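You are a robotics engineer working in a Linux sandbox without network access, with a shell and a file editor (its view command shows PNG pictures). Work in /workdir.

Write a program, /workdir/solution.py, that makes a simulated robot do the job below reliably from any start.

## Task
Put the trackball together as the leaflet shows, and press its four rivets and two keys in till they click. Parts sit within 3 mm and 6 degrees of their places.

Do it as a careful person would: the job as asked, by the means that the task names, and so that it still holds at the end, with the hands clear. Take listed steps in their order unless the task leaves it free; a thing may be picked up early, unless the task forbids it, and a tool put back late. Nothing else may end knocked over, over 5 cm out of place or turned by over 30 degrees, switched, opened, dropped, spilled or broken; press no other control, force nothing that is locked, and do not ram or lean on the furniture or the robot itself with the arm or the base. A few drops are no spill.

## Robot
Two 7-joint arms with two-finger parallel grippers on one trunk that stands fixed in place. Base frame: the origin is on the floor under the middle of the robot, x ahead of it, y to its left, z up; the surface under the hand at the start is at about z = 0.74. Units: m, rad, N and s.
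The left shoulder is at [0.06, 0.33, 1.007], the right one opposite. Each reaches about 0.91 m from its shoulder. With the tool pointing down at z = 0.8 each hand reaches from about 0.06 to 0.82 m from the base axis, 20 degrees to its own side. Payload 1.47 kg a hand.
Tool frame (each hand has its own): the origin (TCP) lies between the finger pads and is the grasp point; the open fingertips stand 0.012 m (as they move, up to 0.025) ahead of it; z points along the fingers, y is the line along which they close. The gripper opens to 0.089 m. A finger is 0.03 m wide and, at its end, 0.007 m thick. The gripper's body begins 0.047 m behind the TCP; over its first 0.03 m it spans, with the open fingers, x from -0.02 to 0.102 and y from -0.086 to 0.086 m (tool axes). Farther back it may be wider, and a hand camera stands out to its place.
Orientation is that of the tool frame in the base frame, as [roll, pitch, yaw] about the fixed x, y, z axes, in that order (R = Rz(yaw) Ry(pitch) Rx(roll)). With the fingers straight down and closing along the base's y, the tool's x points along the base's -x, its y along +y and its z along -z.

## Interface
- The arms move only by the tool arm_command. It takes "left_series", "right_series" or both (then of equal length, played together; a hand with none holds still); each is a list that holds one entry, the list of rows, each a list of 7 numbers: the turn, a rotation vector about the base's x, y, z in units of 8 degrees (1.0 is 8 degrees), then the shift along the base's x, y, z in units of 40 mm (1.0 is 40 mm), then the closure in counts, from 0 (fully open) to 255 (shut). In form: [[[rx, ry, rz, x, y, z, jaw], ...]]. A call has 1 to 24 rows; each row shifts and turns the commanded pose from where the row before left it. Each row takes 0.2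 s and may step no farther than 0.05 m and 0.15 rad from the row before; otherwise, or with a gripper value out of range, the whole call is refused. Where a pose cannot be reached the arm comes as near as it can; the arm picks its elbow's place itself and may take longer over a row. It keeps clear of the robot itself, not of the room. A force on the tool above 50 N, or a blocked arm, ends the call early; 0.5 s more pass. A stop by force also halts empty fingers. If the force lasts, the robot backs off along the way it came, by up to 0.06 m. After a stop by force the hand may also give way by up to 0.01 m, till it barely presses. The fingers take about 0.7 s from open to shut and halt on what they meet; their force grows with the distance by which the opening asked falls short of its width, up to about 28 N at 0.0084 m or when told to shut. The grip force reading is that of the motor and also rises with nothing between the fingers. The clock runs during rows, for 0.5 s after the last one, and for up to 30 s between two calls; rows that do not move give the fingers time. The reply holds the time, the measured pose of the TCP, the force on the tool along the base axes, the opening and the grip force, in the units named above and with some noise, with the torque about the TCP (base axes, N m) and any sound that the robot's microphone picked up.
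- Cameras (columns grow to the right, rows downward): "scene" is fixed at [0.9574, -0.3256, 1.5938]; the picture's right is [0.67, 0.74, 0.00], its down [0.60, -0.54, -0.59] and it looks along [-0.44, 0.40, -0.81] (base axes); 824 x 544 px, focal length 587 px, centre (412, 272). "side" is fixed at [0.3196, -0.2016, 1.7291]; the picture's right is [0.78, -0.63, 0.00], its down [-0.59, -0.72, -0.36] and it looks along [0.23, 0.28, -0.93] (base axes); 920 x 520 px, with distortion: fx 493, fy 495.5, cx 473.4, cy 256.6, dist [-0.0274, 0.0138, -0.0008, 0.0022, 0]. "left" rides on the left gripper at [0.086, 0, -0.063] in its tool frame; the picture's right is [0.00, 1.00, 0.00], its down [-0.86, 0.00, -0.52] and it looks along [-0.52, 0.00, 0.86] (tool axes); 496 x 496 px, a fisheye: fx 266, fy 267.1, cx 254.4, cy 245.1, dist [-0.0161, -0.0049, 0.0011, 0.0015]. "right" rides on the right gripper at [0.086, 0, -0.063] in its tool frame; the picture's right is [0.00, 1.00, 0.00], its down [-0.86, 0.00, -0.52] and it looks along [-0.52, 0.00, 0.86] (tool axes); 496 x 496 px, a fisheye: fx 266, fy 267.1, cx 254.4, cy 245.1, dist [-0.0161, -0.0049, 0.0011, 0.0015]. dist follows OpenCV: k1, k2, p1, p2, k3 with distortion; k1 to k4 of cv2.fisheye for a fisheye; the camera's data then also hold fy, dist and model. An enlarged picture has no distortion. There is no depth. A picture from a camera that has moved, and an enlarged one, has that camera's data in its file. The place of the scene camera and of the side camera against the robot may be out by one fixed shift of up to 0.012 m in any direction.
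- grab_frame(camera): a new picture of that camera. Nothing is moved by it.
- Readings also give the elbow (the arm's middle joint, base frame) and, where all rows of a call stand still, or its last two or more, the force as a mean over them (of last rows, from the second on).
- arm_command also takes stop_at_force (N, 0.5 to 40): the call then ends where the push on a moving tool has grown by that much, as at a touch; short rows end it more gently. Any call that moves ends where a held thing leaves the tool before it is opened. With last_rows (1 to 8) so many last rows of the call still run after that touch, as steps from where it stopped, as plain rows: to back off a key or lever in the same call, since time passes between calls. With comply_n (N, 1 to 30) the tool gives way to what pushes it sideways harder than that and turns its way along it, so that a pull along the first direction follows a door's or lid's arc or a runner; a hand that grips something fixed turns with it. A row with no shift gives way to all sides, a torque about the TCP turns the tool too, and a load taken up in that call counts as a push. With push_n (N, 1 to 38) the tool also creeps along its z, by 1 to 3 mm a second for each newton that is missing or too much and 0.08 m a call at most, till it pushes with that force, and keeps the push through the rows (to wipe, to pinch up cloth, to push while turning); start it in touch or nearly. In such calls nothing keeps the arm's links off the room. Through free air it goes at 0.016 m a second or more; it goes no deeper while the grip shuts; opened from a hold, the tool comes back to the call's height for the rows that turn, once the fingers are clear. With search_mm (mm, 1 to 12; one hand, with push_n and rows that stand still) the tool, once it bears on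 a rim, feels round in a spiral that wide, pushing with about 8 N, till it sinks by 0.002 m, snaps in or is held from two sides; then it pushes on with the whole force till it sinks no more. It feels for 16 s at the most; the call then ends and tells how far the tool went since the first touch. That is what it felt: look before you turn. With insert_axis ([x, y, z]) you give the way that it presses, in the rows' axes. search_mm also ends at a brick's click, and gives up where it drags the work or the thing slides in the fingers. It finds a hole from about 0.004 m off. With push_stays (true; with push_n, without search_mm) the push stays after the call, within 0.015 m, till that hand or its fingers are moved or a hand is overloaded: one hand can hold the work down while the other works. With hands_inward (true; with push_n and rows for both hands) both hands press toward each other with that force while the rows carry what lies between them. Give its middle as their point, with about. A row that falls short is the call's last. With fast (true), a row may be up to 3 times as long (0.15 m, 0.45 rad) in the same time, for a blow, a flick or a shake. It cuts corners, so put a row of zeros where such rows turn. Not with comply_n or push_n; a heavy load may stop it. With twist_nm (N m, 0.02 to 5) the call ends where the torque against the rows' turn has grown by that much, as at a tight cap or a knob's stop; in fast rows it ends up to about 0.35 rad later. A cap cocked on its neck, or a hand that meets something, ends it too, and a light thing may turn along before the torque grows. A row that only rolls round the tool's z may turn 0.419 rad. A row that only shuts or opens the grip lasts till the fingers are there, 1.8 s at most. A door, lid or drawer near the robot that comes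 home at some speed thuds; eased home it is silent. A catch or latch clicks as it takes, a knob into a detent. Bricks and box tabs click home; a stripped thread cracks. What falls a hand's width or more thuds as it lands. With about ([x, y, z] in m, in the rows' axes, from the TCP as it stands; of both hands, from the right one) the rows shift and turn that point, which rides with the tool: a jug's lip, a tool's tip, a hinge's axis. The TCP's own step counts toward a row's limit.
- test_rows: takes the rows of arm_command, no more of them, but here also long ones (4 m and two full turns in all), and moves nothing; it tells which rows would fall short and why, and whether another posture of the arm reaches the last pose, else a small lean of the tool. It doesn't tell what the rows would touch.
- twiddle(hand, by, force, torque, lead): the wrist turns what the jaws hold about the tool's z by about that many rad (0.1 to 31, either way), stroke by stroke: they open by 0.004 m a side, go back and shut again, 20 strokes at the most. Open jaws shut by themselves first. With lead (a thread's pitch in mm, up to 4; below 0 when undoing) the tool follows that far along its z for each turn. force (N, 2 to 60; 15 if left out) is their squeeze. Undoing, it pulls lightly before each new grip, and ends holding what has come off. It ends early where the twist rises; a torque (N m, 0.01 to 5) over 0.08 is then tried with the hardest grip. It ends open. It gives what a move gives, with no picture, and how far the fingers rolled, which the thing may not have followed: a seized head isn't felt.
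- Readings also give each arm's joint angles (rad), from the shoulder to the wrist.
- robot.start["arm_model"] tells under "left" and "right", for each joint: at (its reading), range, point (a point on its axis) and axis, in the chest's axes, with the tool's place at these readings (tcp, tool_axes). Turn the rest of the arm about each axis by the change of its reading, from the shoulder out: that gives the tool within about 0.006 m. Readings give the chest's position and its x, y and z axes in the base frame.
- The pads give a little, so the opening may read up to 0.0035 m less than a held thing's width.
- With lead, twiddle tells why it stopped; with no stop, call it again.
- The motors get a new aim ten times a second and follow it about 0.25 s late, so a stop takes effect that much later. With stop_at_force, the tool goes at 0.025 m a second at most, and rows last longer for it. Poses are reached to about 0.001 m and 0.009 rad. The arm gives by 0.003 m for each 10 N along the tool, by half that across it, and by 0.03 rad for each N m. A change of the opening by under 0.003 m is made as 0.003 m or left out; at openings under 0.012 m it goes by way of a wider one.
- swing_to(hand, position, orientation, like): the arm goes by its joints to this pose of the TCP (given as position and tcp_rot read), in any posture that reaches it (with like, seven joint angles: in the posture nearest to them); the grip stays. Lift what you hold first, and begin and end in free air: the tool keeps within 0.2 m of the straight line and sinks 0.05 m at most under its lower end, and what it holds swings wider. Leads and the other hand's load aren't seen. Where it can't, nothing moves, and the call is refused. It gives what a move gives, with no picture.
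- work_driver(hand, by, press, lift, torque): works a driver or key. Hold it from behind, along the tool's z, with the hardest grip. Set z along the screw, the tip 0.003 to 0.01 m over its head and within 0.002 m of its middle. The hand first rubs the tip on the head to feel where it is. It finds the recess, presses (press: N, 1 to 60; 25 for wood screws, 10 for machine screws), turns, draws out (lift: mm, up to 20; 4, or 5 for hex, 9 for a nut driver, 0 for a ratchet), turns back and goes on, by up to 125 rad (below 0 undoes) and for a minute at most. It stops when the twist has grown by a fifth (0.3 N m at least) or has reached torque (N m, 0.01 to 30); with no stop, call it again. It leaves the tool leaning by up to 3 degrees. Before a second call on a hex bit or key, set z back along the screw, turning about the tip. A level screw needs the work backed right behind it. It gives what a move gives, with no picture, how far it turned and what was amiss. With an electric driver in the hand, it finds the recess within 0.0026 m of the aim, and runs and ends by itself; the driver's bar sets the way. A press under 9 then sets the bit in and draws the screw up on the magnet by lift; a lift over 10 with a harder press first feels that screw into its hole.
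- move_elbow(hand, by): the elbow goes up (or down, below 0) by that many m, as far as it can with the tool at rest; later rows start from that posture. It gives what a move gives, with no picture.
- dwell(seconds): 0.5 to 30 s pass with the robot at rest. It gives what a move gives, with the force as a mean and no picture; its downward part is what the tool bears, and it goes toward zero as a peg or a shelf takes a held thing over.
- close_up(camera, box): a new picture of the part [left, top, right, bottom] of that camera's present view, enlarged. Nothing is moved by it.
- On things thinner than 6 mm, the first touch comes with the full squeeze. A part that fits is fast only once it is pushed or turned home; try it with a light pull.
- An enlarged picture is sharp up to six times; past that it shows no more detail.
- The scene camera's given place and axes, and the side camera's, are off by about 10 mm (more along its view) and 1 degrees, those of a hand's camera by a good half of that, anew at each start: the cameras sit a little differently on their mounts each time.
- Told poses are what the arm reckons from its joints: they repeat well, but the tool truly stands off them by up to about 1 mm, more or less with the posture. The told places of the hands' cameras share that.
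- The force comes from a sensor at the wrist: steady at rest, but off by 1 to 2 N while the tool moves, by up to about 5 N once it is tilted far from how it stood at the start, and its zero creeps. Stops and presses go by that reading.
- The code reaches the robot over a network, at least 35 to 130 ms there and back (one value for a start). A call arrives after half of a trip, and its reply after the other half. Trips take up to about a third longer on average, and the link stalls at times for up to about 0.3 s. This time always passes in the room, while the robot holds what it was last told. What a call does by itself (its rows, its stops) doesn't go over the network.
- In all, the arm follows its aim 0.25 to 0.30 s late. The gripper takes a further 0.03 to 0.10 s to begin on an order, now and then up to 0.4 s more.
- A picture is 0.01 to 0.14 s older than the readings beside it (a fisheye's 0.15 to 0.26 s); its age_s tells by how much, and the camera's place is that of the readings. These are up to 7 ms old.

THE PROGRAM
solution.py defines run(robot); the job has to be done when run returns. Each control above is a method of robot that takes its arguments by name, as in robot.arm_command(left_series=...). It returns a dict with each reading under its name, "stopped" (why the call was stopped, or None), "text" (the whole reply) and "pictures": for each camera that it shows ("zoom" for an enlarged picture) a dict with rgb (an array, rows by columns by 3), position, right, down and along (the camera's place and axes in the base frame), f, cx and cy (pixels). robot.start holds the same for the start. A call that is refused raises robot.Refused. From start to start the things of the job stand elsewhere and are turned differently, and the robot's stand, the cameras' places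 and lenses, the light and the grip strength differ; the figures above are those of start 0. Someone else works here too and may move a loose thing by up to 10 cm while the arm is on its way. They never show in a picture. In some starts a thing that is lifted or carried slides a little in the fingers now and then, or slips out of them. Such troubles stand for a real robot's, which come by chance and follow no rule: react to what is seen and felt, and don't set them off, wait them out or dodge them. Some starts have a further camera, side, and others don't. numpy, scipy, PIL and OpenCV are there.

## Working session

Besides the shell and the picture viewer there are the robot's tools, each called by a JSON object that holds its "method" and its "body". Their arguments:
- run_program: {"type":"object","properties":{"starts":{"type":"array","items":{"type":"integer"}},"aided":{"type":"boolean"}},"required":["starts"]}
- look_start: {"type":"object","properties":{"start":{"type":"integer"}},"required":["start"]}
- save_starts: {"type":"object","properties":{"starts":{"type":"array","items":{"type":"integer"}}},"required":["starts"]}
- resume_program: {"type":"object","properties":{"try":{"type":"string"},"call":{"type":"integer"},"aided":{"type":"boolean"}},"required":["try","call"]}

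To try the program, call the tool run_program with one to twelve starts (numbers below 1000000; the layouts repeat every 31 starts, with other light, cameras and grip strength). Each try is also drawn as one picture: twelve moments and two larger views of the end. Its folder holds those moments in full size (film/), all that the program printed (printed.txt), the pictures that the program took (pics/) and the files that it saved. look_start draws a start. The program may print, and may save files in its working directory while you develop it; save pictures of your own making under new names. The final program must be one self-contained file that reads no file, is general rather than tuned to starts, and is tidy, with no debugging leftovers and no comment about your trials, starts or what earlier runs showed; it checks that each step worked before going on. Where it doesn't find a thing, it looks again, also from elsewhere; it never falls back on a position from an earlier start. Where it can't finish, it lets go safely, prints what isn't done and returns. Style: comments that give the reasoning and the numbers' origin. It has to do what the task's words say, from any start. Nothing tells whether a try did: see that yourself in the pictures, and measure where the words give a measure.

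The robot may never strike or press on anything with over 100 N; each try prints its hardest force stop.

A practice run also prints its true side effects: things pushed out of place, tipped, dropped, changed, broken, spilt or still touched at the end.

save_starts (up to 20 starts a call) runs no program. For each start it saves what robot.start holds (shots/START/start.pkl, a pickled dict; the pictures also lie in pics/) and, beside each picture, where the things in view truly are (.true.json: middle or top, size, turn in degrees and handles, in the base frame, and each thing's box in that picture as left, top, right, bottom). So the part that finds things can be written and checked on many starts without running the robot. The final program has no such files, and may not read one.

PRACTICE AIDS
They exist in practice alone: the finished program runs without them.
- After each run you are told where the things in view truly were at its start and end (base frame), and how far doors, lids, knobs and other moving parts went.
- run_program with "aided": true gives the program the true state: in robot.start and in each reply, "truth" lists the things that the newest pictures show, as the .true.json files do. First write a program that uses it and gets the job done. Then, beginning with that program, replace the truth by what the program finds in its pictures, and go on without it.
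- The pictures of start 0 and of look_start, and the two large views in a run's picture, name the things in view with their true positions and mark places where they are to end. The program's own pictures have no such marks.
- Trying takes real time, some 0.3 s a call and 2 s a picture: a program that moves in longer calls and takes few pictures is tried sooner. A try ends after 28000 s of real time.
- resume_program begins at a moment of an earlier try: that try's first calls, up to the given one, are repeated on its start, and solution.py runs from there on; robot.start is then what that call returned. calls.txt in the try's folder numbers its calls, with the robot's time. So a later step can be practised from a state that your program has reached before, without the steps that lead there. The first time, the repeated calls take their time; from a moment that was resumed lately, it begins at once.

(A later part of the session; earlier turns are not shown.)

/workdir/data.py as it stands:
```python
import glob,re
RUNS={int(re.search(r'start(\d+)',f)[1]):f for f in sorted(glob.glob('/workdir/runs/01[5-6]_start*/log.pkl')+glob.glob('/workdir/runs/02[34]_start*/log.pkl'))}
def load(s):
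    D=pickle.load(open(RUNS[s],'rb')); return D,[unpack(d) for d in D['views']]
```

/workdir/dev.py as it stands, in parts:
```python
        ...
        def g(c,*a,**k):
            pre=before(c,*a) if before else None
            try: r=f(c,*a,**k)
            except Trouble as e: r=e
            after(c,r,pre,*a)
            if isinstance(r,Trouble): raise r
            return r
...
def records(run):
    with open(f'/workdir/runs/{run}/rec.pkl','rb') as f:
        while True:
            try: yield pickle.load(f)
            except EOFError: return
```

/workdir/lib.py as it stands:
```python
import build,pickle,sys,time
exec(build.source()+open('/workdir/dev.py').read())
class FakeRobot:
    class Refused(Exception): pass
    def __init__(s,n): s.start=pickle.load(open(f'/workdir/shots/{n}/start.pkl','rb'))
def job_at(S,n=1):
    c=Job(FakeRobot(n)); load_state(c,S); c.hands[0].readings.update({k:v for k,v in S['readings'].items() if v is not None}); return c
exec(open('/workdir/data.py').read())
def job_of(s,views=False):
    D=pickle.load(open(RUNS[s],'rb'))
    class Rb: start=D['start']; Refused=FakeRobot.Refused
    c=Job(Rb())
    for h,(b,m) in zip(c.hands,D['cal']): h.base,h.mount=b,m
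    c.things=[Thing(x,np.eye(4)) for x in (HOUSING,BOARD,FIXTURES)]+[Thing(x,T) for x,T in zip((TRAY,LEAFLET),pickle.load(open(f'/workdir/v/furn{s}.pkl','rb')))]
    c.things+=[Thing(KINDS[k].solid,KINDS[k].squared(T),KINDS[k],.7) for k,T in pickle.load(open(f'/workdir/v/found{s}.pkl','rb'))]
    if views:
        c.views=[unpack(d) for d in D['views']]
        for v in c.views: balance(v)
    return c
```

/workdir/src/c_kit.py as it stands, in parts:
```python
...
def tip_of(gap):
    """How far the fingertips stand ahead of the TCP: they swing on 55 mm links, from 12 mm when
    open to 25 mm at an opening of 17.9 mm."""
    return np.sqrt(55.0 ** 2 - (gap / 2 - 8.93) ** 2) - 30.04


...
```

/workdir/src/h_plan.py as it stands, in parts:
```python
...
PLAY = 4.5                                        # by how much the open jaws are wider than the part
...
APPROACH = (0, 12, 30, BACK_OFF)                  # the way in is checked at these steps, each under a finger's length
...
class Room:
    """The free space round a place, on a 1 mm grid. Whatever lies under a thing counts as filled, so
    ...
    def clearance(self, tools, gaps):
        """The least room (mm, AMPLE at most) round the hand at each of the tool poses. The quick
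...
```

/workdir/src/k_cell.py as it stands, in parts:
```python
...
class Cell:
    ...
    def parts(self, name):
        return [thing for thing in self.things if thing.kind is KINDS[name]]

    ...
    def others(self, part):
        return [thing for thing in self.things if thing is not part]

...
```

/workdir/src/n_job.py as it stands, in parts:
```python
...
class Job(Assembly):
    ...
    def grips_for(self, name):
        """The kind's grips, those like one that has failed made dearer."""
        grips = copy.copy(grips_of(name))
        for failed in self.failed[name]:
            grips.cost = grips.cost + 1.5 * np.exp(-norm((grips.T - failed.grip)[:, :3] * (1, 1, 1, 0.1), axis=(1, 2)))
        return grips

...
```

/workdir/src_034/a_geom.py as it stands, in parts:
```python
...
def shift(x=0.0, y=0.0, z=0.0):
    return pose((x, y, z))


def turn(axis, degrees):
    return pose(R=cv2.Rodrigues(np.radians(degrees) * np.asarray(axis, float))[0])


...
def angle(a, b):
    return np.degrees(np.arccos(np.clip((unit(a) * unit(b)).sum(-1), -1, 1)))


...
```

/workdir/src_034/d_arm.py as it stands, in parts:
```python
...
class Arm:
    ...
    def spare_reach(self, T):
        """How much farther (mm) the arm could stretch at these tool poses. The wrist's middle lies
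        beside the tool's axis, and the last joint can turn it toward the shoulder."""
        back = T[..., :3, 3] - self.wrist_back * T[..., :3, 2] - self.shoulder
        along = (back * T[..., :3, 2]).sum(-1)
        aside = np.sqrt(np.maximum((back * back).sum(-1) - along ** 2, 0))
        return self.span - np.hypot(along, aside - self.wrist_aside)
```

```bash
cd /workdir && cat sim2.py && cat t54.py && cat dev.py | head -150
```

```text
# kinematic simulation with joints: counts the ways that are not clear
from lib import *
import collections
STAT=collections.Counter(); BADWAYS=[]
def fake_call(h,control,**a):
    if control=='swing_to': q=h.arm.solve(pose(1000*np.array(a['position']),Rotation.from_euler('xyz',a['orientation']).as_matrix()),np.array([a['like']]),15)[0][0]
    elif control=='arm_command':
        T=inv(h.base)@h.tool; q=h.joints
        for r in np.array(a[h.side+'_series'][0]):
            T=nudge(T,np.r_[r[3:6]*40,np.radians(r[:3]*8)])
        q=h.arm.solve(T,q[None],15)[0][0]
        gap=np.interp(-h.closure,-np.array(CLOSURES,float),OPENINGS); h.readings[h.side+'_finger_gap']=(max(gap,h.width) if h.load else gap)/1000
    else: return {'stopped':None}
    T=h.arm.forward(q[None])[0][0]
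    h.readings.update({h.side+'_joint angles':q.tolist(),h.side+'_position':(T[:3,3]/1000).tolist(),h.side+'_tcp_rot':Rotation.from_matrix(T[:3,:3]).as_euler('xyz').tolist()})
    return {'stopped':None}
Hand.call=fake_call; Hand.look=lambda *a:None
swing0=Hand.swing
def swing(h,q,T=None):
    c=h.cell; rm=np.min(arm_room(h,np.linspace(h.joints,q,25),c.others(h.load),h.gap),0); ok=rm.min()>=min(BERTH,rm[0],rm[-1])-2; STAT['swing']+=1
    if not ok: STAT['UNCLEAR']+=1; print('   unclear',h.side,h.joints,q,[x.min().round() for x in arm_room(h,np.linspace(h.joints,q,25),c.others(h.load),h.gap)])
    if h.load:
        P=(h.base@h.arm.forward(np.linspace(h.joints,q,25))[0]); tip=apply(P,25*Z[None])[:,0]
        c.top=max(c.top,tip[:,2].max()); c.out=min(c.out,tip[:,0].min())
    swing0(h,q,T)
Hand.swing=swing
class Sim(Job):
    def travel(c,hand,T,posture):
        n=STAT['swing']; c.top=0; c.out=0; q0=hand.joints; Job.travel(c,hand,T,posture)
        STAT['load' if hand.load else 'empty',STAT['swing']-n]+=1
        if hand.load: CARRY.append((c.top,c.out,STAT['swing']-n))
    def take(c,part,hold):
        hand,back=hold.hand,hold.tool@shift(z=-BACK_OFF)
        c.fly(hand,raised(back),hold.posture); op=opening_for(part,hold); STAT['play',round(op-hold.width,1)]+=1; hand.set_opening(op); hand.move(back); hand.move(hold.tool)
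        hand.load,hand.grip,hand.width=part,hold.grip,hold.width; hand.set_opening(0); hand.move(raised(hand.tool))
        c.log.append(f'{part.kind.name[:3]}:{hold.hand.side[0]}{hold.width:.0f}/{angle(hold.tool[:3,2],-Z):.0f}({hold.cost:.0f})'); c.picks+=1
    def put_in(c,hold,seat):
        h=hold.hand; c.fly(h,raised(hold.tool),hold.posture); h.move(hold.tool); p=h.load; c.let_go(h,20*Z); p.T=seat; c.log[-1]+=f'>{angle(hold.tool[:3,2],-Z):.0f}({hold.cost:.0f})'; COST.append((p.kind.name,hold.cost))
    def press(c,*a): Job.press(c,*a); return ['snap']
    def audit(c,hand,*a): c.views_round(hand,30*Z,95,(135,35,-75))
    def lay_down(c,hold): Job.lay_down(c,hold); c.log[-1]+='>REST'
    def look_round(c,place): raise StopIteration
    def free_hands(c): return None
CARRY=[];COST=[]
def simulate(s,first=0):
    c=job_of(s); c.__class__=Sim; c.log=[]; c.picks=0; t0=time.process_time()
    for h in c.hands: h.cell=c
    for h in c.hands: c.panorama(h)
    for k,(name,seat) in enumerate(STEPS[:first]):
        p=[p for p in c.parts(name) if p.seat is None][0]; p.T=p.seat=seat; c.placed[k]=p
    try: c.assemble()
    except StopIteration: pass
    ok=len(c.placed)==15
    print(s,'OK' if ok else 'FAIL',c.picks,f'{time.process_time()-t0:.0f}s',' '.join(c.log if '-v' in sys.argv else [l for l in c.log if 'REST' in l or l[:3]=='riv']),'' if ok else [(p.kind.name,p.middle.round().tolist(),p.T[:3,2].round(2).tolist()) for p in c.parts(STEPS[min(set(range(15))-set(c.placed))][0]) if p.seat is None],flush=True)
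if __name__=='__main__':
    for s in [a for a in sys.argv[2:] if a!='-v']: simulate(int(s),first=int(sys.argv[1]))
    print(STAT); C=np.array(CARRY); print('carry top',np.percentile(C[:,0],[50,75,90,97,100]).round(),'out',np.percentile(C[:,1],[50,25,10,3,0]).round())
    for k in KINDS: print(k,np.sort([x for n,x in COST if n==k]).round(1)[[0,-4,-3,-2,-1]] if sum(n==k for n,x in COST)>3 else '')
from lib import *
R=list(records('034_start61'))
k=[k for k,r in enumerate(R) if r['tag']=='take' and r['call']==423][0]
c=job_at(R[k]['state']); h=c.hands[1]; t0=time.process_time()
end=np.array([ 1.12,0.45,-0.09,1.65,-0.54,1.11,-1.32])
W=c.way_to(h,end); print(np.array(W),time.process_time()-t0)
for a,b in itertools.pairwise([h.joints]+W):
    Q=np.linspace(a,b,7); print((h.base@h.arm.forward(Q)[0])[:,:3,3].round().tolist(),np.min(arm_room(h,Q,c.others(h.load),20.),0).round())
# 60: far idler
R=list(records('034_start60'))
for r in R:
    if r['tag']=='step' and r['step']==2:
        c=job_at(r['state']); p=c.parts('idler')[0]; g=c.grips_for('idler'); out=[]
        for slant in (0,1,-1):
            s=c.source(p,g,slant); n=np.isfinite(s.cost).sum(); hs=choose(g,s); out.append((n,hs and (hs[0].hand.side,hs[0].width,round(hs[0].cost,1),round(hs[0].hand.spare_reach(hs[0].tool)),round(angle(hs[0].tool[:3,2],-Z)))))
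        print(p.middle,p.T[:3,0],out)
# development helpers, appended to the sources
import pickle,time,types
np.set_printoptions(precision=2,suppress=True,linewidth=170)
def pack(v): return dict(rgb=v.rgb,T=v.T,told=v.told,f=v.f,cx=v.middle[0]+.5,cy=v.middle[1]+.5,gain=v.gain,screens=[(2*abs(s.prisms[1].T[1,3])-7,T) for s,T in v.screens[:1]])
def unpack(d):
    v=View(d,d['T'],d['gain'],[(gripper(round(g*2)/2),T) for g,T in d['screens']]); v.told=d['told']; return v
def overlay(v,items,size=None,crop=None):
    im=(255*(v.rgb/255.)**.75).astype('u1'); k=1; o=np.zeros(2)
    if crop is not None:
        u=v.project(crop[0]); r=crop[1]*v.f/norm(crop[0]-v.eye); k=size/(2*r); o=u-r
        im=cv2.warpAffine(im,np.array([[k,0,-o[0]*k],[0,k,-o[1]*k]]),(size,size),flags=cv2.INTER_CUBIC)
    elif size: k=size/im.shape[1]; o=np.full(2,-.5+.5/k); im=cv2.resize(im,None,fx=k,fy=k,interpolation=cv2.INTER_AREA)
    for j,(s,T) in enumerate(items):
        P=apply(T,s.outline(apply(inv(T),v.eye))[0])
        for u in (v.project(P)-o)*k:
            if abs(u).max()<5000: cv2.circle(im,tuple(np.round(u*16).astype(int)),11,[(255,0,255),(0,255,255),(255,60,0)][j%3],-1,cv2.LINE_AA,4)
    return im
def sheet(ims,out,cols):
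    ims=list(ims)
    while len(ims)%cols: ims.append(ims[0]*0)
    cv2.imwrite(out,np.vstack([np.hstack(ims[i:i+cols]) for i in range(0,len(ims),cols)])[...,::-1])
def resumed(robot,run):
    D=pickle.load(open(f'/workdir/runs/{run}/log.pkl','rb')); now=dict(robot.start)
    class Rb:
        start=D['start']
        def __getattr__(s,k): return getattr(robot,k)
    c=Job(Rb()); c.hands[0].readings.update({k:v for k,v in now.items() if k!='pictures'})
    for h,(b,m) in zip(c.hands,D['cal']): h.base,h.mount=b,m
    c.views=[unpack(d) for d in D['views']]
    for v in c.views: balance(v)
    c.things=[Thing(solid,np.eye(4)) for solid in (HOUSING,BOARD,FIXTURES)]+find_tray(c.views)+find_leaflet(c.views)
    c.hands[0].gain,c.hands[1].gain=c.views[0].gain,c.views[-1].gain
    return c

IMS=[]
def jpack(v):
    d=pack(v); d['rgb']=cv2.imencode('.jpg',v.rgb,[1,97,cv2.IMWRITE_JPEG_SAMPLING_FACTOR,cv2.IMWRITE_JPEG_SAMPLING_FACTOR_444])[1]; return d
def junpack(d):
    d=dict(d); d['rgb']=cv2.imdecode(d['rgb'],1); return unpack(d)
def state_of(c):
    return dict(things=[(t.kind.name if t.kind else SOLIDS.index(t.solid),t.T,t.quality,t.seat) for t in c.things],done={k:c.things.index(t) for k,t in c.placed.items()},
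        hands=[(h.base,h.mount,h.gain,h.closure,h in c.parked) for h in c.hands],failed={k:[(h.grip,h.tool) for h in v] for k,v in c.failed.items()},pressed=set(c.pressed),heard=dict(c.heard),
        loads=[(c.things.index(h.load) if h.load in c.things else None,h.grip,h.width) for h in c.hands],readings=dict(c.hands[0].readings,arm_model=None,pictures=None,text=None))
def record(tag,c,**d):
    with open('rec.pkl','ab') as f: pickle.dump(dict(tag=tag,call=CALLS[0],state=state_of(c),**d),f)
def trace():
    """wraps the sources with prints, pictures and records"""
    import resource,builtins
    LOG=open('log.txt','w')
    def log(*a): builtins.print(*a,file=LOG,flush=True)
    def tee(*a): log(*a); builtins.print(*[str(x)[:110] for x in a])
    globals()['print']=tee
    DAB=[]
    play,look=Hand.play,Hand.look
    def r1(a): return np.round(a,1).tolist()
    def play2(h,rows,**o):
        r=play(h,rows,**o)
        if FEEL: DAB.append((o.get('stop_at_force',0),bool(r['stopped']),h.tool[:3,3]-FEEL[0][:3,3],np.array(rows)[:,3:6].sum(0)*40,r[h.side+'_ft_force']))
        elif r['stopped']:
            st=(r['stopped'] or '').split('): ')[-1]; st='FORCE' if 'changed by as much' in st else st[:70]
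            log(f"    [{CALLS[0]}]",'search' if 'search_mm' in o else o.get('stop_at_force',''),st,'tip',r1(apply(h.tool,tip_of(h.gap)*Z)),'gap',round(h.gap,1))
        return r
    Hand.play=play2
    def wrap(name,after,before=None):
        f=getattr(Job,name)
        def g(c,*a,**k):
            pre=before(c,*a) if before else None
            try: r=f(c,*a,**k)
            except Trouble as e: r=e
            after(c,r,pre,*a)
            if isinstance(r,Trouble): raise r
            return r
        setattr(Job,name,g)
    def shot(v,items):
        im=overlay(v,items,300); im=cv2.copyMakeBorder(im[:300],0,max(300-len(im),0),0,0,0); n=N[0]; N[0]+=1
        cv2.putText(im,str(n),(3,18),0,.6,(0,255,0),2)
        if n%20==0: IMS.clear()
        IMS.append(im); sheet(IMS,f'steps{n//20}.jpg',5); return n
    N=[0]; LAST=[]; FEEL=[]
    def look2(h,*a):
        h.last=look(h,*a); LAST.append(h.last); del LAST[:-4]; return h.last
    Hand.look=look2
    def grip_after(c,r,pre,h,v):
        record('grip',c,view=jpack(v),side=h.side,pre=pre)
        log('  held',r1(gap_between(inv(pre),inv(h.grip))*[1,1,1,57,57,57]),round(match(h.load.solid,h.held,[v],()),2),'pic',shot(v,[(h.load.solid,h.held)]))
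    wrap('measure_grip',grip_after,lambda c,h,v:h.grip.copy())
    def took(c,r,pre,part,hold):
        h=hold.hand; T=fit(part.solid,part.T,[h.last],FINE[:5],screens_of(c.others(part)),(part.T,firmness((0.6,0.6,0.12),1.5)))
        record('take',c,view=jpack(h.last),side=h.side,part=(part.kind.name,part.T),tool=hold.tool)
        log('  took',part.kind.name,r1(part.middle),h.side,round(hold.width,1),'gap',round(h.gap,1),'lean',round(angle(hold.tool[:3,2],-Z)),'cost',round(hold.cost,1),'match',round(match(part.solid,T,[h.last],screens_of(c.others(part))),2),'of',round(part.quality,2),'off',r1(T[:3,3]-part.T[:3,3]),'pic',shot(h.last,[(part.solid,T)]),r or '')
    wrap('take',took)
    def audited(c,r,pre,h):
        record('audit',c,views=[jpack(v) for v in LAST[-3:]],pre=pre[1]); cov=8 in pre[0]
        log('  audit',' '.join(f"{k}:{p.quality:.2f}/{o[0]:.1f},{o[1]:.1f},{o[2]:.0f}" for k,p in pre[0].items() if not(cov and k<8) for o in [off_seat(p,level(pre[2].T if k>8 else c.things[0].T)@STEPS[k][1])]),'base',r1(gap_between(np.eye(4),pre[2].T)[[0,1,5]]*[1,1,57]),'pic',shot(LAST[-2],[(p.solid,p.T) for k,p in pre[0].items() if not(cov and k<8)]))
    reg=Job.register
    def register(c,v,screens=()):
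        M=reg(c,v,screens)
        if len(screens): log('  register',r1(gap_between(c.bearer().T,M@c.bearer().T)[[0,1,2,5]]*[1,1,1,57]))
        return M
    Job.register=register
    wrap('audit',audited,lambda c,h:(dict(c.placed),state_of(c),c.bearer()))
    def announce(c,step,*a):
        log('==',step,STEPS[step][0],*a,'t',round(c.hands[0].readings['time_s']),'call',CALLS[0],'cpu',round(time.process_time()),'MB',resource.getrusage(0).ru_maxrss//1024); record('step',c,step=step)
    wrap('place',lambda *a:0,announce); wrap('press_home',lambda *a:0,announce)
    call0=Hand.call
    def call(h,*a,**k):
        try: r=call0(h,*a,**k)
        except Refusal as e: log('    REFUSED',str(e)[:200]); raise
        finally: CALLS[0]+=1
        for l in (r.get('text') or '').split('\n'):
            if 'leant' in l or 'struck' in l or 'bump' in l: log(f'    [{CALLS[0]}] CONTACT',l)
        if r.get('heard'): log(f'    [{CALLS[0]}] HEARD',r['heard'],'tip',r1(apply(h.tool,tip_of(h.gap)*Z)))
        return r
    Hand.call=call
    def felt(c,r,pre,h,home,drop,sight):
        FEEL.clear(); a=unit(sight*(1,1,0)); M=np.array([a,np.cross(Z,a),Z])
        record('feel',c,side=h.side,kind=pre[0],home=home,drop=drop,sight=sight,dabs=list(DAB),ok=r is True,grip=pre[1])
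        show=[f"{'!' if f>10 else ''}{'%.1f,%.1f,%.1f'%tuple(M@p)}{'' if s else '~'}" for f,s,p,_,_ in DAB[1:]]
        log('  feel',r,len(show),'drop',round(drop,1),'lean',round(angle(home[:3,2],-Z)),'|',' '.join(show if len(show)<9 else show[:4]+['..']+show[-4:]))
    wrap('feel_in',felt,lambda c,h,home,*a:(FEEL.append(home),DAB.clear(),(h.load.kind.name,h.grip.copy()))[2])
    wrap('lay_down',lambda c,r,pre,hold: log('  laid down',r1(hold.pose[:3,3]),'lean',round(angle(hold.tool[:3,2],-Z)),r or ''))
    def stocked(c,r,pre,views,centre,half):
        log('  stock',len(views),'gone',[t.kind.name for t in pre[0] if t not in c.things],'new',' '.join(f"{t.kind.name[:3]}{t.middle.round().astype(int).tolist()}{t.quality:.2f}/{angle(t.T[:3,2],Z):.0f}".replace(' ','') for t in c.things if t not in pre[0]))
        record('stock',c,views=[jpack(v) for v in views],pre=pre[1],centre=centre,half=half)
    wrap('take_stock',stocked,lambda c,*a:(list(c.things),state_of(c)))
CALLS=[0]
SOLIDS=[HOUSING,BOARD,FIXTURES,TRAY,LEAFLET]
def load_state(c,S):
    c.things=[]
    for k,T,q,seat in S['things']:
        t=Thing(KINDS[k].solid,T,KINDS[k],q) if k in KINDS else Thing(SOLIDS[k],T); t.seat=seat; c.things.append(t)
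    c.placed={k:c.things[i] for k,i in S['done'].items()}; c.failed={k:[types.SimpleNamespace(grip=g,tool=t) for g,t in (S['failed'].get(k,[]) if isinstance(S['failed'],dict) else [])] for k in KINDS}; c.pressed=S['pressed']; c.heard=S['heard']
    for h,(b,m,g,cl,p),(i,grip,w) in zip(c.hands,S['hands'],S['loads']): h.base,h.mount,h.gain,h.closure,h.load,h.grip,h.width=b,m,g,cl,(None if i is None else c.things[i]),grip,w
    c.parked=[h for h,x in zip(c.hands,S['hands']) if x[4]]
def records(run):
    with open(f'/workdir/runs/{run}/rec.pkl','rb') as f:
        while True:
            try: yield pickle.load(f)
            except EOFError: return
```

```bash
cd /workdir && (timeout 560 python3 sim2.py 0 29 30 -v > /tmp/s1.txt 2>&1 &) ; grep -n "idler\|^==" runs/034_start60/log.txt | head -40; grep -n -A25 "^== 2 " runs/034_start60/log.txt | head -90
```

```text
2:== 0 encoder 0 t 54 call 73 cpu 40 MB 266
8:== 1 encoder 0 t 138 call 104 cpu 45 MB 266
11:== 1 encoder 1 t 173 call 120 cpu 50 MB 266
17:== 2 idler 0 t 226 call 152 cpu 55 MB 266
19:  took idler [130.7, 36.2, 3.6] left 16.0 gap 20.4 lean 41 cost 9.6 match 0.78 of 0.69 off [0.6, -0.3, -0.0] pic 7 the hand met something on its way down
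20:Step 3, put in the idler: the hand met something on its way down.
22:== 2 idler 1 t 269 call 174 cpu 59 MB 266
23:  took idler [130.7, 36.2, 3.6] left 16.0 gap 0.0 lean 41 cost 11.1 match 0.78 of 0.69 off [0.6, -0.2, -0.0] pic 8 the idler is not rightly in the fingers
24:Step 3, put in the idler: the idler is not rightly in the fingers.
26:== 2 idler 2 t 313 call 199 cpu 65 MB 310
27:Step 3, put in the idler: the idler cannot be gripped where it seems to lie.
29:== 2 idler 3 t 333 call 211 cpu 70 MB 414
30:Step 3, put in the idler: the idler cannot be gripped where it seems to lie.
32:== 2 idler 4 t 357 call 223 cpu 74 MB 414
33:Step 3, put in the idler: the idler cannot be gripped where it seems to lie.
35:== 2 idler 5 t 378 call 235 cpu 78 MB 414
36:  took idler [136.2, 29.6, -2.0] right 34.2 gap 34.4 lean 45 cost 12.5 match 0.77 of 0.58 off [0.3, 0.3, 0.0] pic 9 
39:== 2 idler 6 t 414 call 251 cpu 82 MB 414
40:  took idler [-145.0, -60.0, 7.9] right 34.2 gap 34.0 lean 0 cost 1.8 match 0.8 of 0.58 off [1.5, -0.1, -0.0] pic 10 
45:== 3 sensor 0 t 463 call 282 cpu 88 MB 414
51:== 4 sensor 0 t 520 call 313 cpu 98 MB 484
60:== 5 switch 0 t 584 call 355 cpu 105 MB 484
66:== 6 switch 0 t 640 call 386 cpu 114 MB 484
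72:== 7 ball 0 t 700 call 420 cpu 120 MB 484
78:== 8 cover 0 t 758 call 451 cpu 127 MB 484
82:== 8 cover 1 t 793 call 468 cpu 130 MB 484
88:== 9 rivet 0 t 844 call 500 cpu 134 MB 484
95:== 10 rivet 0 t 904 call 532 cpu 148 MB 484
103:== 11 rivet 0 t 968 call 569 cpu 160 MB 484
107:== 11 rivet 1 t 1028 call 588 cpu 202 MB 484
116:== 12 rivet 0 t 1084 call 626 cpu 209 MB 484
119:== 12 rivet 1 t 1135 call 642 cpu 232 MB 484
125:== 9 rivet 0 t 1188 call 673 cpu 236 MB 484
128:== 10 rivet 0 t 1200 call 679 cpu 237 MB 484
131:== 11 rivet 0 t 1217 call 687 cpu 237 MB 484
133:== 12 rivet 0 t 1233 call 695 cpu 238 MB 484
135:== 13 key 0 t 1250 call 703 cpu 239 MB 484
141:== 14 key 0 t 1306 call 738 cpu 245 MB 484
147:== 13 key 0 t 1353 call 768 cpu 250 MB 484
150:== 14 key 0 t 1366 call 774 cpu 250 MB 484
17:== 2 idler 0 t 226 call 152 cpu 55 MB 266
18-    [160] 6.0 FORCE tip [127.0, 40.3, 15.8] gap 20.4
19-  took idler [130.7, 36.2, 3.6] left 16.0 gap 20.4 lean 41 cost 9.6 match 0.78 of 0.69 off [0.6, -0.3, -0.0] pic 7 the hand met something on its way down
20-Step 3, put in the idler: the hand met something on its way down.
21-  stock 4 gone [] new 
22:== 2 idler 1 t 269 call 174 cpu 59 MB 266
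23-  took idler [130.7, 36.2, 3.6] left 16.0 gap 0.0 lean 41 cost 11.1 match 0.78 of 0.69 off [0.6, -0.2, -0.0] pic 8 the idler is not rightly in the fingers
24-Step 3, put in the idler: the idler is not rightly in the fingers.
25-  stock 4 gone [] new idl[136,30,-2]0.58/1
26:== 2 idler 2 t 313 call 199 cpu 65 MB 310
27-Step 3, put in the idler: the idler cannot be gripped where it seems to lie.
28-  stock 4 gone [] new idl[136,30,-2]0.59/1
29:== 2 idler 3 t 333 call 211 cpu 70 MB 414
30-Step 3, put in the idler: the idler cannot be gripped where it seems to lie.
31-  stock 4 gone [] new idl[136,30,-2]0.58/0
32:== 2 idler 4 t 357 call 223 cpu 74 MB 414
33-Step 3, put in the idler: the idler cannot be gripped where it seems to lie.
34-  stock 4 gone [] new idl[136,30,-2]0.58/0
35:== 2 idler 5 t 378 call 235 cpu 78 MB 414
36-  took idler [136.2, 29.6, -2.0] right 34.2 gap 34.4 lean 45 cost 12.5 match 0.77 of 0.58 off [0.3, 0.3, 0.0] pic 9 
37-    [249] 4.0 FORCE tip [-157.2, -60.7, 11.4] gap 34.4
38-  laid down [-145.0, -60.0, 7.9] lean 0 
39:== 2 idler 6 t 414 call 251 cpu 82 MB 414
40-  took idler [-145.0, -60.0, 7.9] right 34.2 gap 34.0 lean 0 cost 1.8 match 0.8 of 0.58 off [1.5, -0.1, -0.0] pic 10 
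41-  held [-1.1, -1.3, 1.0, -0.0, 0.0, 0.0] 0.86 pic 11
42-  register [0.3, -0.7, 0.1, 0.0]
43-  feel True 2 drop 0.0 lean 15 | 0.5,0.0,2.1~ 0.7,0.1,-0.4~
44-  audit 0:0.79/0.6,-0.1,0 1:0.80/0.5,0.2,1 2:0.80/0.6,0.1,1 base [0.4, -0.1, -0.0] pic 12
45-== 3 sensor 0 t 463 call 282 cpu 88 MB 414
46-  took sensor [-118.9, 338.1, 7.2] left 22.0 gap 22.0 lean 45 cost 2.8 match 0.9 of 0.77 off [-0.1, -0.6, 0.0] pic 13 
47-  held [-0.1, -0.6, -0.1, -0.0, 0.1, -0.0] 0.79 pic 14
48-  register [0.4, -0.4, 0.0, 0.0]
49-  feel True 2 drop 0.0 lean 45 | 0.3,0.7,3.0~ 0.3,0.7,1.2~
50-  audit 0:0.77/0.5,-0.2,1 1:0.77/0.5,0.2,0 2:0.77/0.8,0.0,0 3:0.73/0.6,-0.1,1 base [0.5, -0.1, 0.0] pic 15
51-== 4 sensor 0 t 520 call 313 cpu 98 MB 484
52-  took sensor [35.3, 260.6, 16.9] left 22.0 gap 22.0 lean 30 cost 2.4 match 0.76 of 0.73 off [0.0, 0.0, 0.1] pic 16 
53-    REFUSED the left hand's swing_to was refused: it found no way there; nothing moved
54-    REFUSED the left hand's swing_to was refused: it found no way there; nothing moved
55-    REFUSED the left hand's swing_to was refused: it found no way there; nothing moved
56-  held [0.3, 0.2, 0.2, 0.3, 0.1, -0.2] 0.66 pic 17
57-  register [0.1, -0.3, 0.2, -0.1]
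58-  feel True 8 drop 0.0 lean 30 | -0.2,0.8,6.0~ -0.2,-0.7,6.1 -0.1,-0.4,6.0~ -1.1,0.2,6.0 -0.4,0.4,5.9~ -0.1,-0.4,5.9 1.0,0.0,3.5~ 1.0,0.0,0.2~
59-  audit 0:0.78/0.5,-0.2,1 1:0.78/0.3,0.2,0 2:0.76/0.7,-0.0,1 3:0.72/0.6,-0.2,1 4:0.76/0.6,-0.3,2 base [0.5, -0.2, 0.0] pic 18
60-== 5 switch 0 t 584 call 355 cpu 105 MB 484
61-  took switch [-107.0, 138.1, 10.4] right 12 gap 12.0 lean 0 cost 2.1 match 0.78 of 0.73 off [0.6, -0.6, -0.0] pic 19 
62-  held [-0.2, -0.4, -0.1, -0.1, 1.6, -0.1] 0.61 pic 20
63-  register [0.0, -0.2, 0.2, -0.1]
64-  feel True 2 drop 0.0 lean 2 | -0.8,-0.0,2.8~ -0.5,-0.3,0.6~
```

```bash
cd /workdir && cat src/d_arm.py; sed -n 1,60p src/g_find.py; ls runs/034_start60 runs/034_start60/film
```

```text
# ----------------------------------------------------------------------------------------------
# An arm's kinematics, from the model that the robot tells.
# ----------------------------------------------------------------------------------------------

class Arm:
    MIDDLE = np.array([0, 0.3, 0, 1.6, 0, 1.2, 0])        # elbow up, tool down in front of the shoulder

    def __init__(self, start, side):
        model = start["arm_model"][side]
        chest = pose(1000 * np.array(start["chest position"]), np.array(start["chest axes"]).T)
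        self.at, self.limits = np.array(model["at"]), np.array(model["range"])
        self.points = apply(chest, 1000 * np.array(model["point"]))
        self.axes = unit(np.array(model["axis"]) @ chest[:3, :3].T)
        self.tool = chest @ pose(1000 * np.array(model["tcp"]), np.array(model["tool_axes"]).T)
        self.crosses = [np.cross(np.eye(3), a) for a in self.axes]
        self.shoulder = self.points[1]
        self.span = norm(self.points[3] - self.shoulder) + norm(self.points[4] - self.points[3])
        wrist = apply(inv(self.tool), self.points[4])
        self.wrist_back, self.wrist_aside = -wrist[2], norm(wrist[:2])

    def forward(self, q):
        """For rows of joint angles: the tool's poses, and the joints' places and axes."""
        R, t, points, axes = np.tile(np.eye(3), (len(q), 1, 1)), np.zeros((len(q), 3)), [], []
        for j, K in enumerate(self.crosses):
            points.append(R @ self.points[j] + t)
            axes.append(R @ self.axes[j])
            a = (q[:, j] - self.at[j])[:, None, None]
            R = R @ (np.eye(3) + np.sin(a) * K + (1 - np.cos(a)) * (K @ K))
            t = points[-1] - R @ self.points[j]
        T = np.tile(np.eye(4), (len(q), 1, 1))
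        T[:, :3, :3], T[:, :3, 3] = R, t
        return T @ self.tool, np.stack(points, 1), np.stack(axes, 1)

    def solve(self, T, q, rounds=50):
        """Damped least squares from each row of q. The spare freedom keeps the arm's two roll joints
        small, so the elbow stays up. Returns the angles and whether they reach T."""
        for k in range(rounds):
            now, points, axes = self.forward(q)
            error = np.c_[(T[..., :3, 3] - now[:, :3, 3]) / 300,
                          Rotation.from_matrix(T[..., :3, :3] @ now[:, :3, :3].transpose(0, 2, 1)).as_rotvec()]
            J = np.concatenate([np.cross(axes, now[:, None, :3, 3] - points) / 300, axes], 2)
            pull = -q * [0, 0, 0.2, 0, 0.1, 0, 0] * (k < rounds - 20)
            wish = error - np.einsum("nji,nj->ni", J, pull)
            step = pull + (J @ np.linalg.solve(J.transpose(0, 2, 1) @ J + 1e-3 * np.eye(6), wish[..., None]))[..., 0]
            q = q + step * np.minimum(1, 0.3 / np.maximum(np.abs(step).max(1, keepdims=True), 1e-9))
            q = np.clip(q, self.limits[:, 0] + 0.06, self.limits[:, 1] - 0.06)
        return q, norm(error, axis=1) < 2e-3

    def postures(self, T, now):
        """The sound postures that reach T, the nearest to the present one first."""
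        seeds = np.tile(self.MIDDLE, (6, 1))
        seeds[:, 6] = np.linspace(-2.6, 2.6, 6)
        q, reached = self.solve(T, np.vstack([now, seeds]))
        q = q[reached & (np.abs(q[:, 2]) < 1.6) & (np.abs(q[:, 4]) < 2.2)]
        return q[np.argsort(np.abs(q - now).max(1) + 3 * np.abs(q[:, 2]) + np.abs(q[:, 4]))]

    def spare_reach(self, T):
        """How much farther (mm) the arm could stretch at these tool poses. The wrist's middle lies
        beside the tool's axis, and the last joint can turn it toward the shoulder."""
        back = T[..., :3, 3] - self.wrist_back * T[..., :3, 2] - self.shoulder
        along = (back * T[..., :3, 2]).sum(-1)
        aside = np.sqrt(np.maximum((back * back).sum(-1) - along ** 2, 0))
        return self.span - np.hypot(along, aside - self.wrist_aside)


# ----------------------------------------------------------------------------------------------
# Finding the loose parts, however they lie.
# ----------------------------------------------------------------------------------------------

class Kind:
    """A sort of part. `cues` are the colours that give it away and `grain` the mm to a pixel at which it is
    searched for; `ups` the directions of its own frame that may point up when it lies about; `twins` the
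    turns that leave it the same; `drops` the heights over its seat from which it may be let go."""

    def __init__(self, name, solid, count, cues, grain, ups, yaws, twins, drops):
        self.name, self.solid, self.count, self.grain = name, solid, count, grain
        self.cues, self.twins, self.drops = [COLOURS.index(colour) for colour in cues], np.array(twins), drops
        self.size = np.ptp(solid.hull, axis=0).max() / 2
        self.poses = np.array([turn(Z, yaw) @ self.lying(up) for up in ups for yaw in np.arange(yaws) * 360 / yaws])

    def lying(self, up):
        """The pose in which it rests on the plane z = 0, over the origin, with `up` pointing up."""
        T = pose(R=Rotation.align_vectors([Z], [unit(np.array(up, float))])[0].as_matrix())
        hull = apply(T, self.solid.hull)
        return shift(*-hull.mean(0)[:2], -hull[:, 2].min()) @ T

    def squared(self, T):
        """The same pose with a round part's free spin set so that its y is level."""
        if self.solid is BALL:
            return pose(T[:3, 3])
        if len(self.twins) > 2:
            axis = Z if self.solid is RIVET else X
            return min((T @ turn(axis, a) for a in range(180)), key=lambda spun: abs(spun[2, 1]))
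        return T


class Thing:
    def __init__(self, solid, T, kind=None, quality=1.0):
        self.solid, self.T, self.kind, self.quality = solid, T, kind, quality
        self.seat = None                          # where it has been put, once that is done
        self.inspected = False                    # whether it has been looked at from all round

    @property
    def middle(self):
        return apply(self.T, (self.solid.hull.min(0) + self.solid.hull.max(0)) / 2)


def solids(things):
    return [(thing.solid, thing.T) for thing in things]


def screens_of(things):
    """The solids that may hide a part. The board is sunk a little, or it would hide the lower edges of what lies on it."""
    return [(solid, shift(z=-2) @ T if solid is BOARD else T) for solid, T in solids(things)]


# Flat on any face, or leaning by 22 or 45 degrees on the board's edge or on something else.
ANY_UP = [up for up in itertools.product((-1, -0.4, 0, 0.4, 1), repeat=3) if max(np.abs(up)) == 1]
HALF_UPS = [up for up in ANY_UP if up[:2] >= (0, 0)]               # for parts alike after half a turn
ROUND_UPS = [(np.sin(a), 0, np.cos(a)) for a in np.radians(np.arange(0, 181, 15))]
TILTED_UPS = [Z] + [turn(Z, a)[:3, :3] @ (0.18, 0, 1) for a in range(0, 360, 60)]
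ROLLER_UPS = [(np.sin(a), 0, np.cos(a)) for a in np.radians([-90, -40, -27, -16, -7, 0, 7, 16, 27, 40, 90])]
SAME, HALF_TURNS = [np.eye(4)], [np.eye(4), turn(Z, 180)]
runs/034_start60:
calls.txt
film
film.png
log.txt
pics
printed.txt
rec.pkl
solution.py
steps0.jpg
steps1.jpg
steps2.jpg

runs/034_start60/film:
00_0s.png
01_41s.png
02_107s.png
03_176s.png
04_248s.png
05_348s.png
06_479s.png
07_660s.png
08_859s.png
09_1057s.png
10_1241s.png
11_1402s.png
```

View /workdir/runs/034_start60/steps0.jpg

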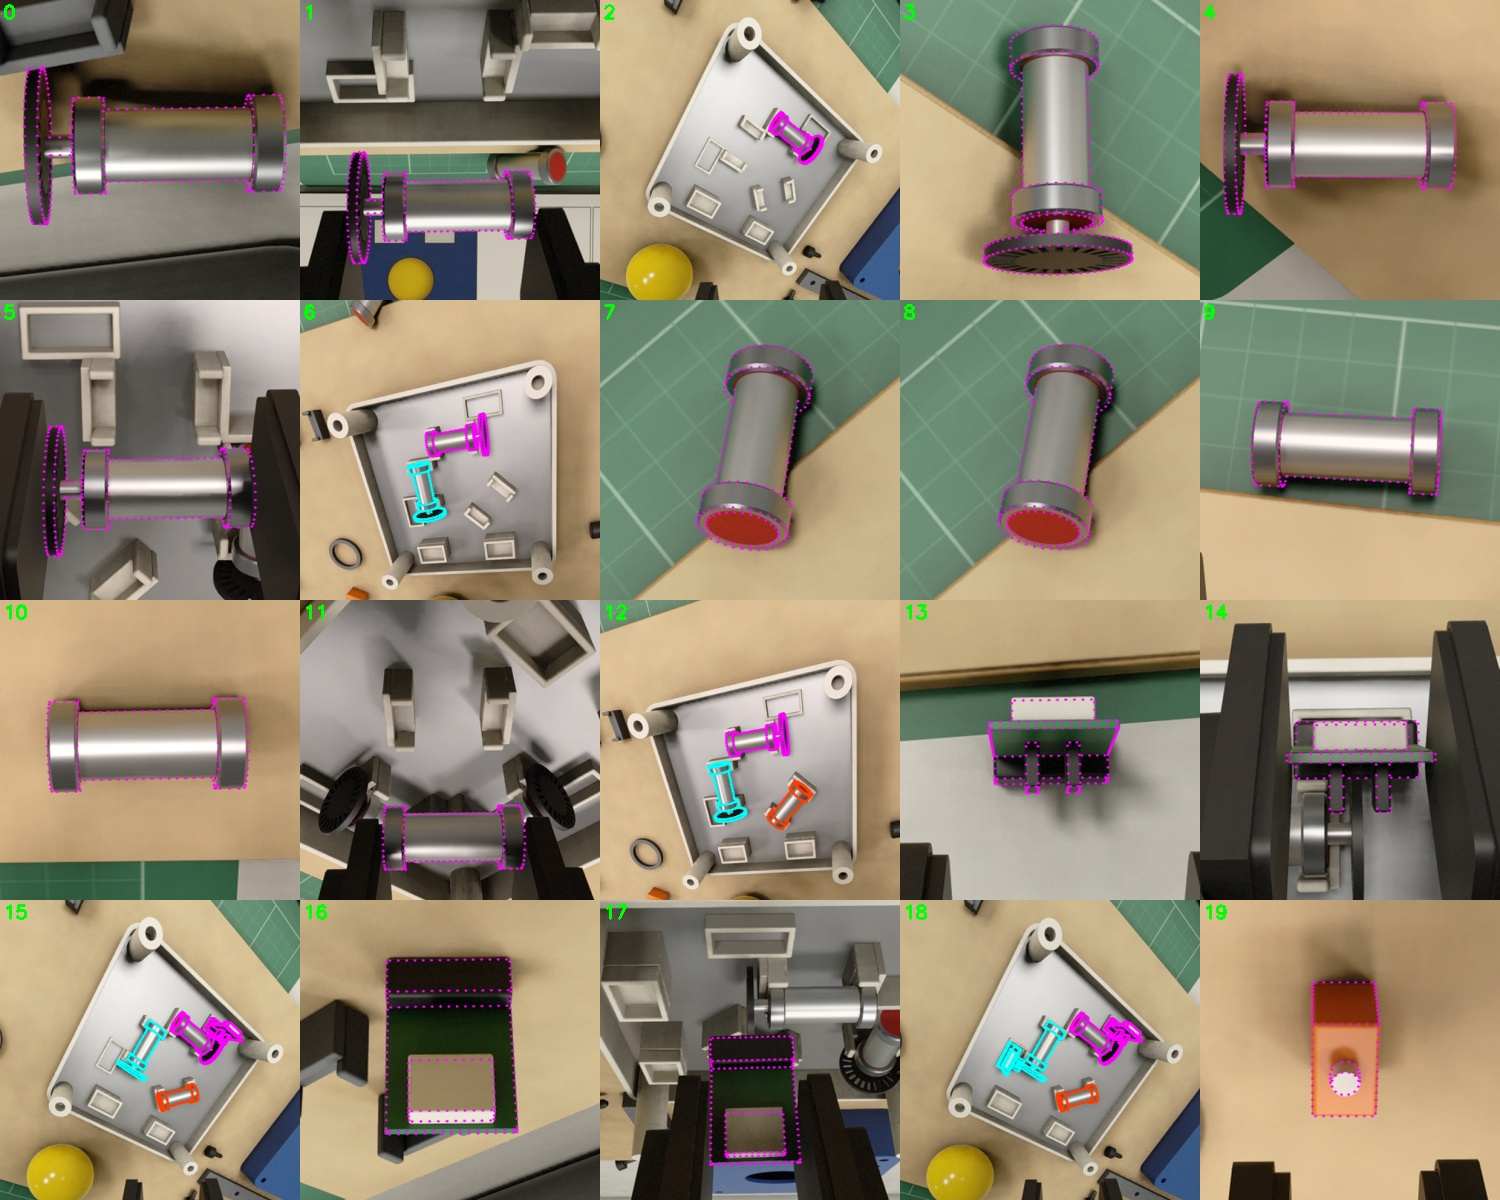

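View /workdir/runs/034_start60/film/00_0s.png

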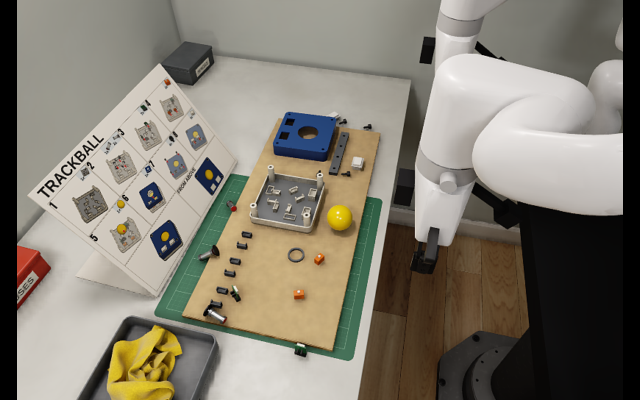

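```bash
cd /workdir && sed -n 60,90p src/g_find.py; cat > t55.py <<'E'
from lib import *
R=list(records('034_start60'))
for r in R:
    if r['tag']=='step' and r['step']==2:
        c=job_at(r['state']); p=c.parts('idler')[0]; g=c.grips_for('idler')
        room=Room(c.others(p),p.middle); print(p.middle,p.T[:3,0],len(g.T))
        # dense spins
        P=np.array([p.T@turn(X,a) for a in range(0,360,3)])
        for slant in (0,1,-1):
            A=np.array([T @ shift(z=tip_of(w) - 3) @ turn(X, slant * min(12, 230 / w)) @ shift(z=3 - tip_of(w)) for T,w in zip(g.T,g.width)])
            tools=(P[None]@A[:,None]); lean=angle(tools[...,:3,2],-Z); sp=np.array([h.spare_reach(tools) for h in c.hands])
            w=(lean<68)&(sp.max(0)>0); T=tools[w].astype(np.float32); W=np.broadcast_to(g.width[:,None],w.shape)[w]
            cl=np.min([room.clearance(T,W)]+[room.clearance(T@shift(z=-b),W+PLAY) for b in APPROACH],0)
            S=sp.max(0)[w]; L=lean[w]
            print(' slant',slant,[(s,round(float(cl[S>s].max()),1),round(L[S>s][cl[S>s].argmax()])) for s in (0,4,8,15,25) if (S>s).any()])
E
python3 t55.py; cat /tmp/s1.txt
```

```text
SAME, HALF_TURNS = [np.eye(4)], [np.eye(4), turn(Z, 180)]
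ROLLS, SPINS = ([turn(axis, a) for a in range(0, 360, 15)] for axis in (X, Z))
# In the order in which they are looked for: what is found no longer misleads the search for the rest.
# A part is let go no higher than where its seat's walls already guide it.
KINDS = {kind.name: kind for kind in (
    Kind("ball", BALL, 1, ["yellow"], 1.5, [Z], 1, [S @ turn(Y, a) for S in SPINS for a in range(-45, 46, 15)], [0]),
    Kind("cover", COVER, 1, ["blue"], 1.8, TILTED_UPS, 90, SAME, [0, 10, 13, 16, 19]),
    Kind("switch", SWITCH, 2, ["orange"], 0.9, HALF_UPS, 24, HALF_TURNS, [0, 2, 4]),
    Kind("encoder", ENCODER, 2, ["black", "steel"], 1.0, ROLLER_UPS, 36, ROLLS, [0, 1.2, 2.4]),
    Kind("sensor", SENSOR, 2, ["black", "green"], 1.0, ANY_UP, 24, SAME, [0, 2]),
    Kind("rivet", RIVET, 4, ["black"], 0.8, ROUND_UPS, 24, SPINS, [3, 5, 7]),
    Kind("idler", IDLER, 1, ["steel"], 1.0, ROLLER_UPS[5:], 36, [H @ R for H in HALF_TURNS for R in ROLLS], [0, 1.2, 2.4]),
    Kind("key", KEY, 2, ["white"], 1.0, HALF_UPS, 30, HALF_TURNS, [3, 6]))}


# True parts match by 0.5 to 0.9 (a white key on the white table least), other things by less than 0.4.
PLAUSIBLE, SURE, GOOD = 0.42, 0.52, 0.68


def likely_places(kind, views, hidden, centre, half):
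    """Places within `half` of the centre where all views show the kind's colours amid edges of every
    direction (which the long edges of board and mat lack), the likeliest first."""
    step, total, count = 1.5, 0, 0
    cells, blur = (np.array(half) / step).astype(int), 0.5 * kind.size / step
    for view in views:
        plan, clear = view.plan_view(centre, cells, step, hidden)
        strength, heading = gradients(plan)
        maps = colour_maps(plan)
        edges, along, across, *cues = (cv2.GaussianBlur(np.float32(layer * clear), (0, 0), blur) for layer in (
            strength, strength * np.cos(heading), strength * np.sin(heading), *(maps[k] for k in kind.cues)))
        share = cv2.GaussianBlur(np.float32(clear), (0, 0), blur) ** 2
[130.71  36.23   3.61] [-0.65  0.67  0.35] 769
 slant 0 [(0, 0.2, 39), (4, -0.8, 39), (8, -2.0, 60), (15, -2.0, 60), (25, -2.2, 62)]
 slant 1 [(0, 4.1, 38), (4, 4.1, 38), (8, 4.1, 39), (15, 1.0, 41), (25, -2.1, 46)]
 slant -1 [(0, -1.9, 30), (4, -2.0, 43), (8, -2.0, 46), (15, -2.8, 49), (25, -3.2, 51)]
[130.71  36.23   3.61] [-0.65  0.67  0.35] 769
 slant 0 [(0, 0.2, 39), (4, -0.8, 39), (8, -2.0, 60), (15, -2.0, 60), (25, -2.2, 62)]
 slant 1 [(0, 4.1, 38), (4, 4.1, 38), (8, 4.1, 39), (15, 1.0, 41), (25, -2.1, 46)]
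 slant -1 [(0, -1.9, 30), (4, -2.0, 43), (8, -2.0, 46), (15, -2.8, 49), (25, -3.2, 51)]
[136.27  29.82  -1.87] [ 0.06 -1.    0.02] 769
 slant 0 [(0, 3.3, 39), (4, 3.3, 39), (8, 1.4, 39), (15, -0.8, 42), (25, -2.0, 66)]
 slant 1 [(0, 3.7, 36), (4, 3.7, 36), (8, 3.3, 39), (15, 2.9, 42), (25, -0.3, 45)]
 slant -1 [(0, -0.1, 39), (4, -0.7, 42), (8, -1.0, 42), (15, -1.5, 66), (25, -1.5, 66)]
[136.05  29.77  -1.84] [ 0.06 -1.    0.01] 769
 slant 0 [(0, 3.3, 39), (4, 3.3, 39), (8, 1.4, 39), (15, -0.5, 42), (25, -2.0, 66)]
 slant 1 [(0, 3.6, 36), (4, 3.6, 36), (8, 3.2, 39), (15, 2.9, 42), (25, -0.3, 45)]
 slant -1 [(0, -0.3, 39), (4, -0.6, 42), (8, -1.2, 45), (15, -1.7, 66), (25, -1.7, 66)]
[136.03  29.66  -1.76] [-0.06  1.   -0.01] 769
 slant 0 [(0, 3.7, 36), (4, 3.6, 39), (8, 3.3, 39), (15, 0.9, 42), (25, -2.0, 63)]
 slant 1 [(0, 4.0, 37), (4, 4.0, 37), (8, 3.6, 40), (15, 3.2, 43), (25, -0.6, 45)]
 slant -1 [(0, 1.2, 40), (4, -0.8, 43), (8, -0.8, 46), (15, -1.5, 66), (25, -1.5, 66)]
[136.18  29.61  -2.03] [ 0.05 -1.    0.  ] 769
 slant 0 [(0, 3.4, 39), (4, 3.4, 39), (8, 1.5, 39), (15, -0.4, 42), (25, -2.0, 66)]
 slant 1 [(0, 3.8, 36), (4, 3.8, 36), (8, 3.5, 39), (15, 3.0, 42), (25, -0.0, 45)]
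 slant -1 [(0, -0.2, 39), (4, -0.4, 42), (8, -1.2, 42), (15, -1.8, 66), (25, -1.8, 66)]
[-145.    -60.      7.93] [-0. -1.  0.] 769
 slant 0 [(0, 5.0, 0), (4, 5.0, 0), (8, 5.0, 0), (15, 5.0, 0), (25, 5.0, 0)]
 slant 1 [(0, 5.0, 7), (4, 5.0, 7), (8, 5.0, 7), (15, 5.0, 7), (25, 5.0, 7)]
 slant -1 [(0, 5.0, 7), (4, 5.0, 7), (8, 5.0, 7), (15, 5.0, 7), (25, 5.0, 7)]
```

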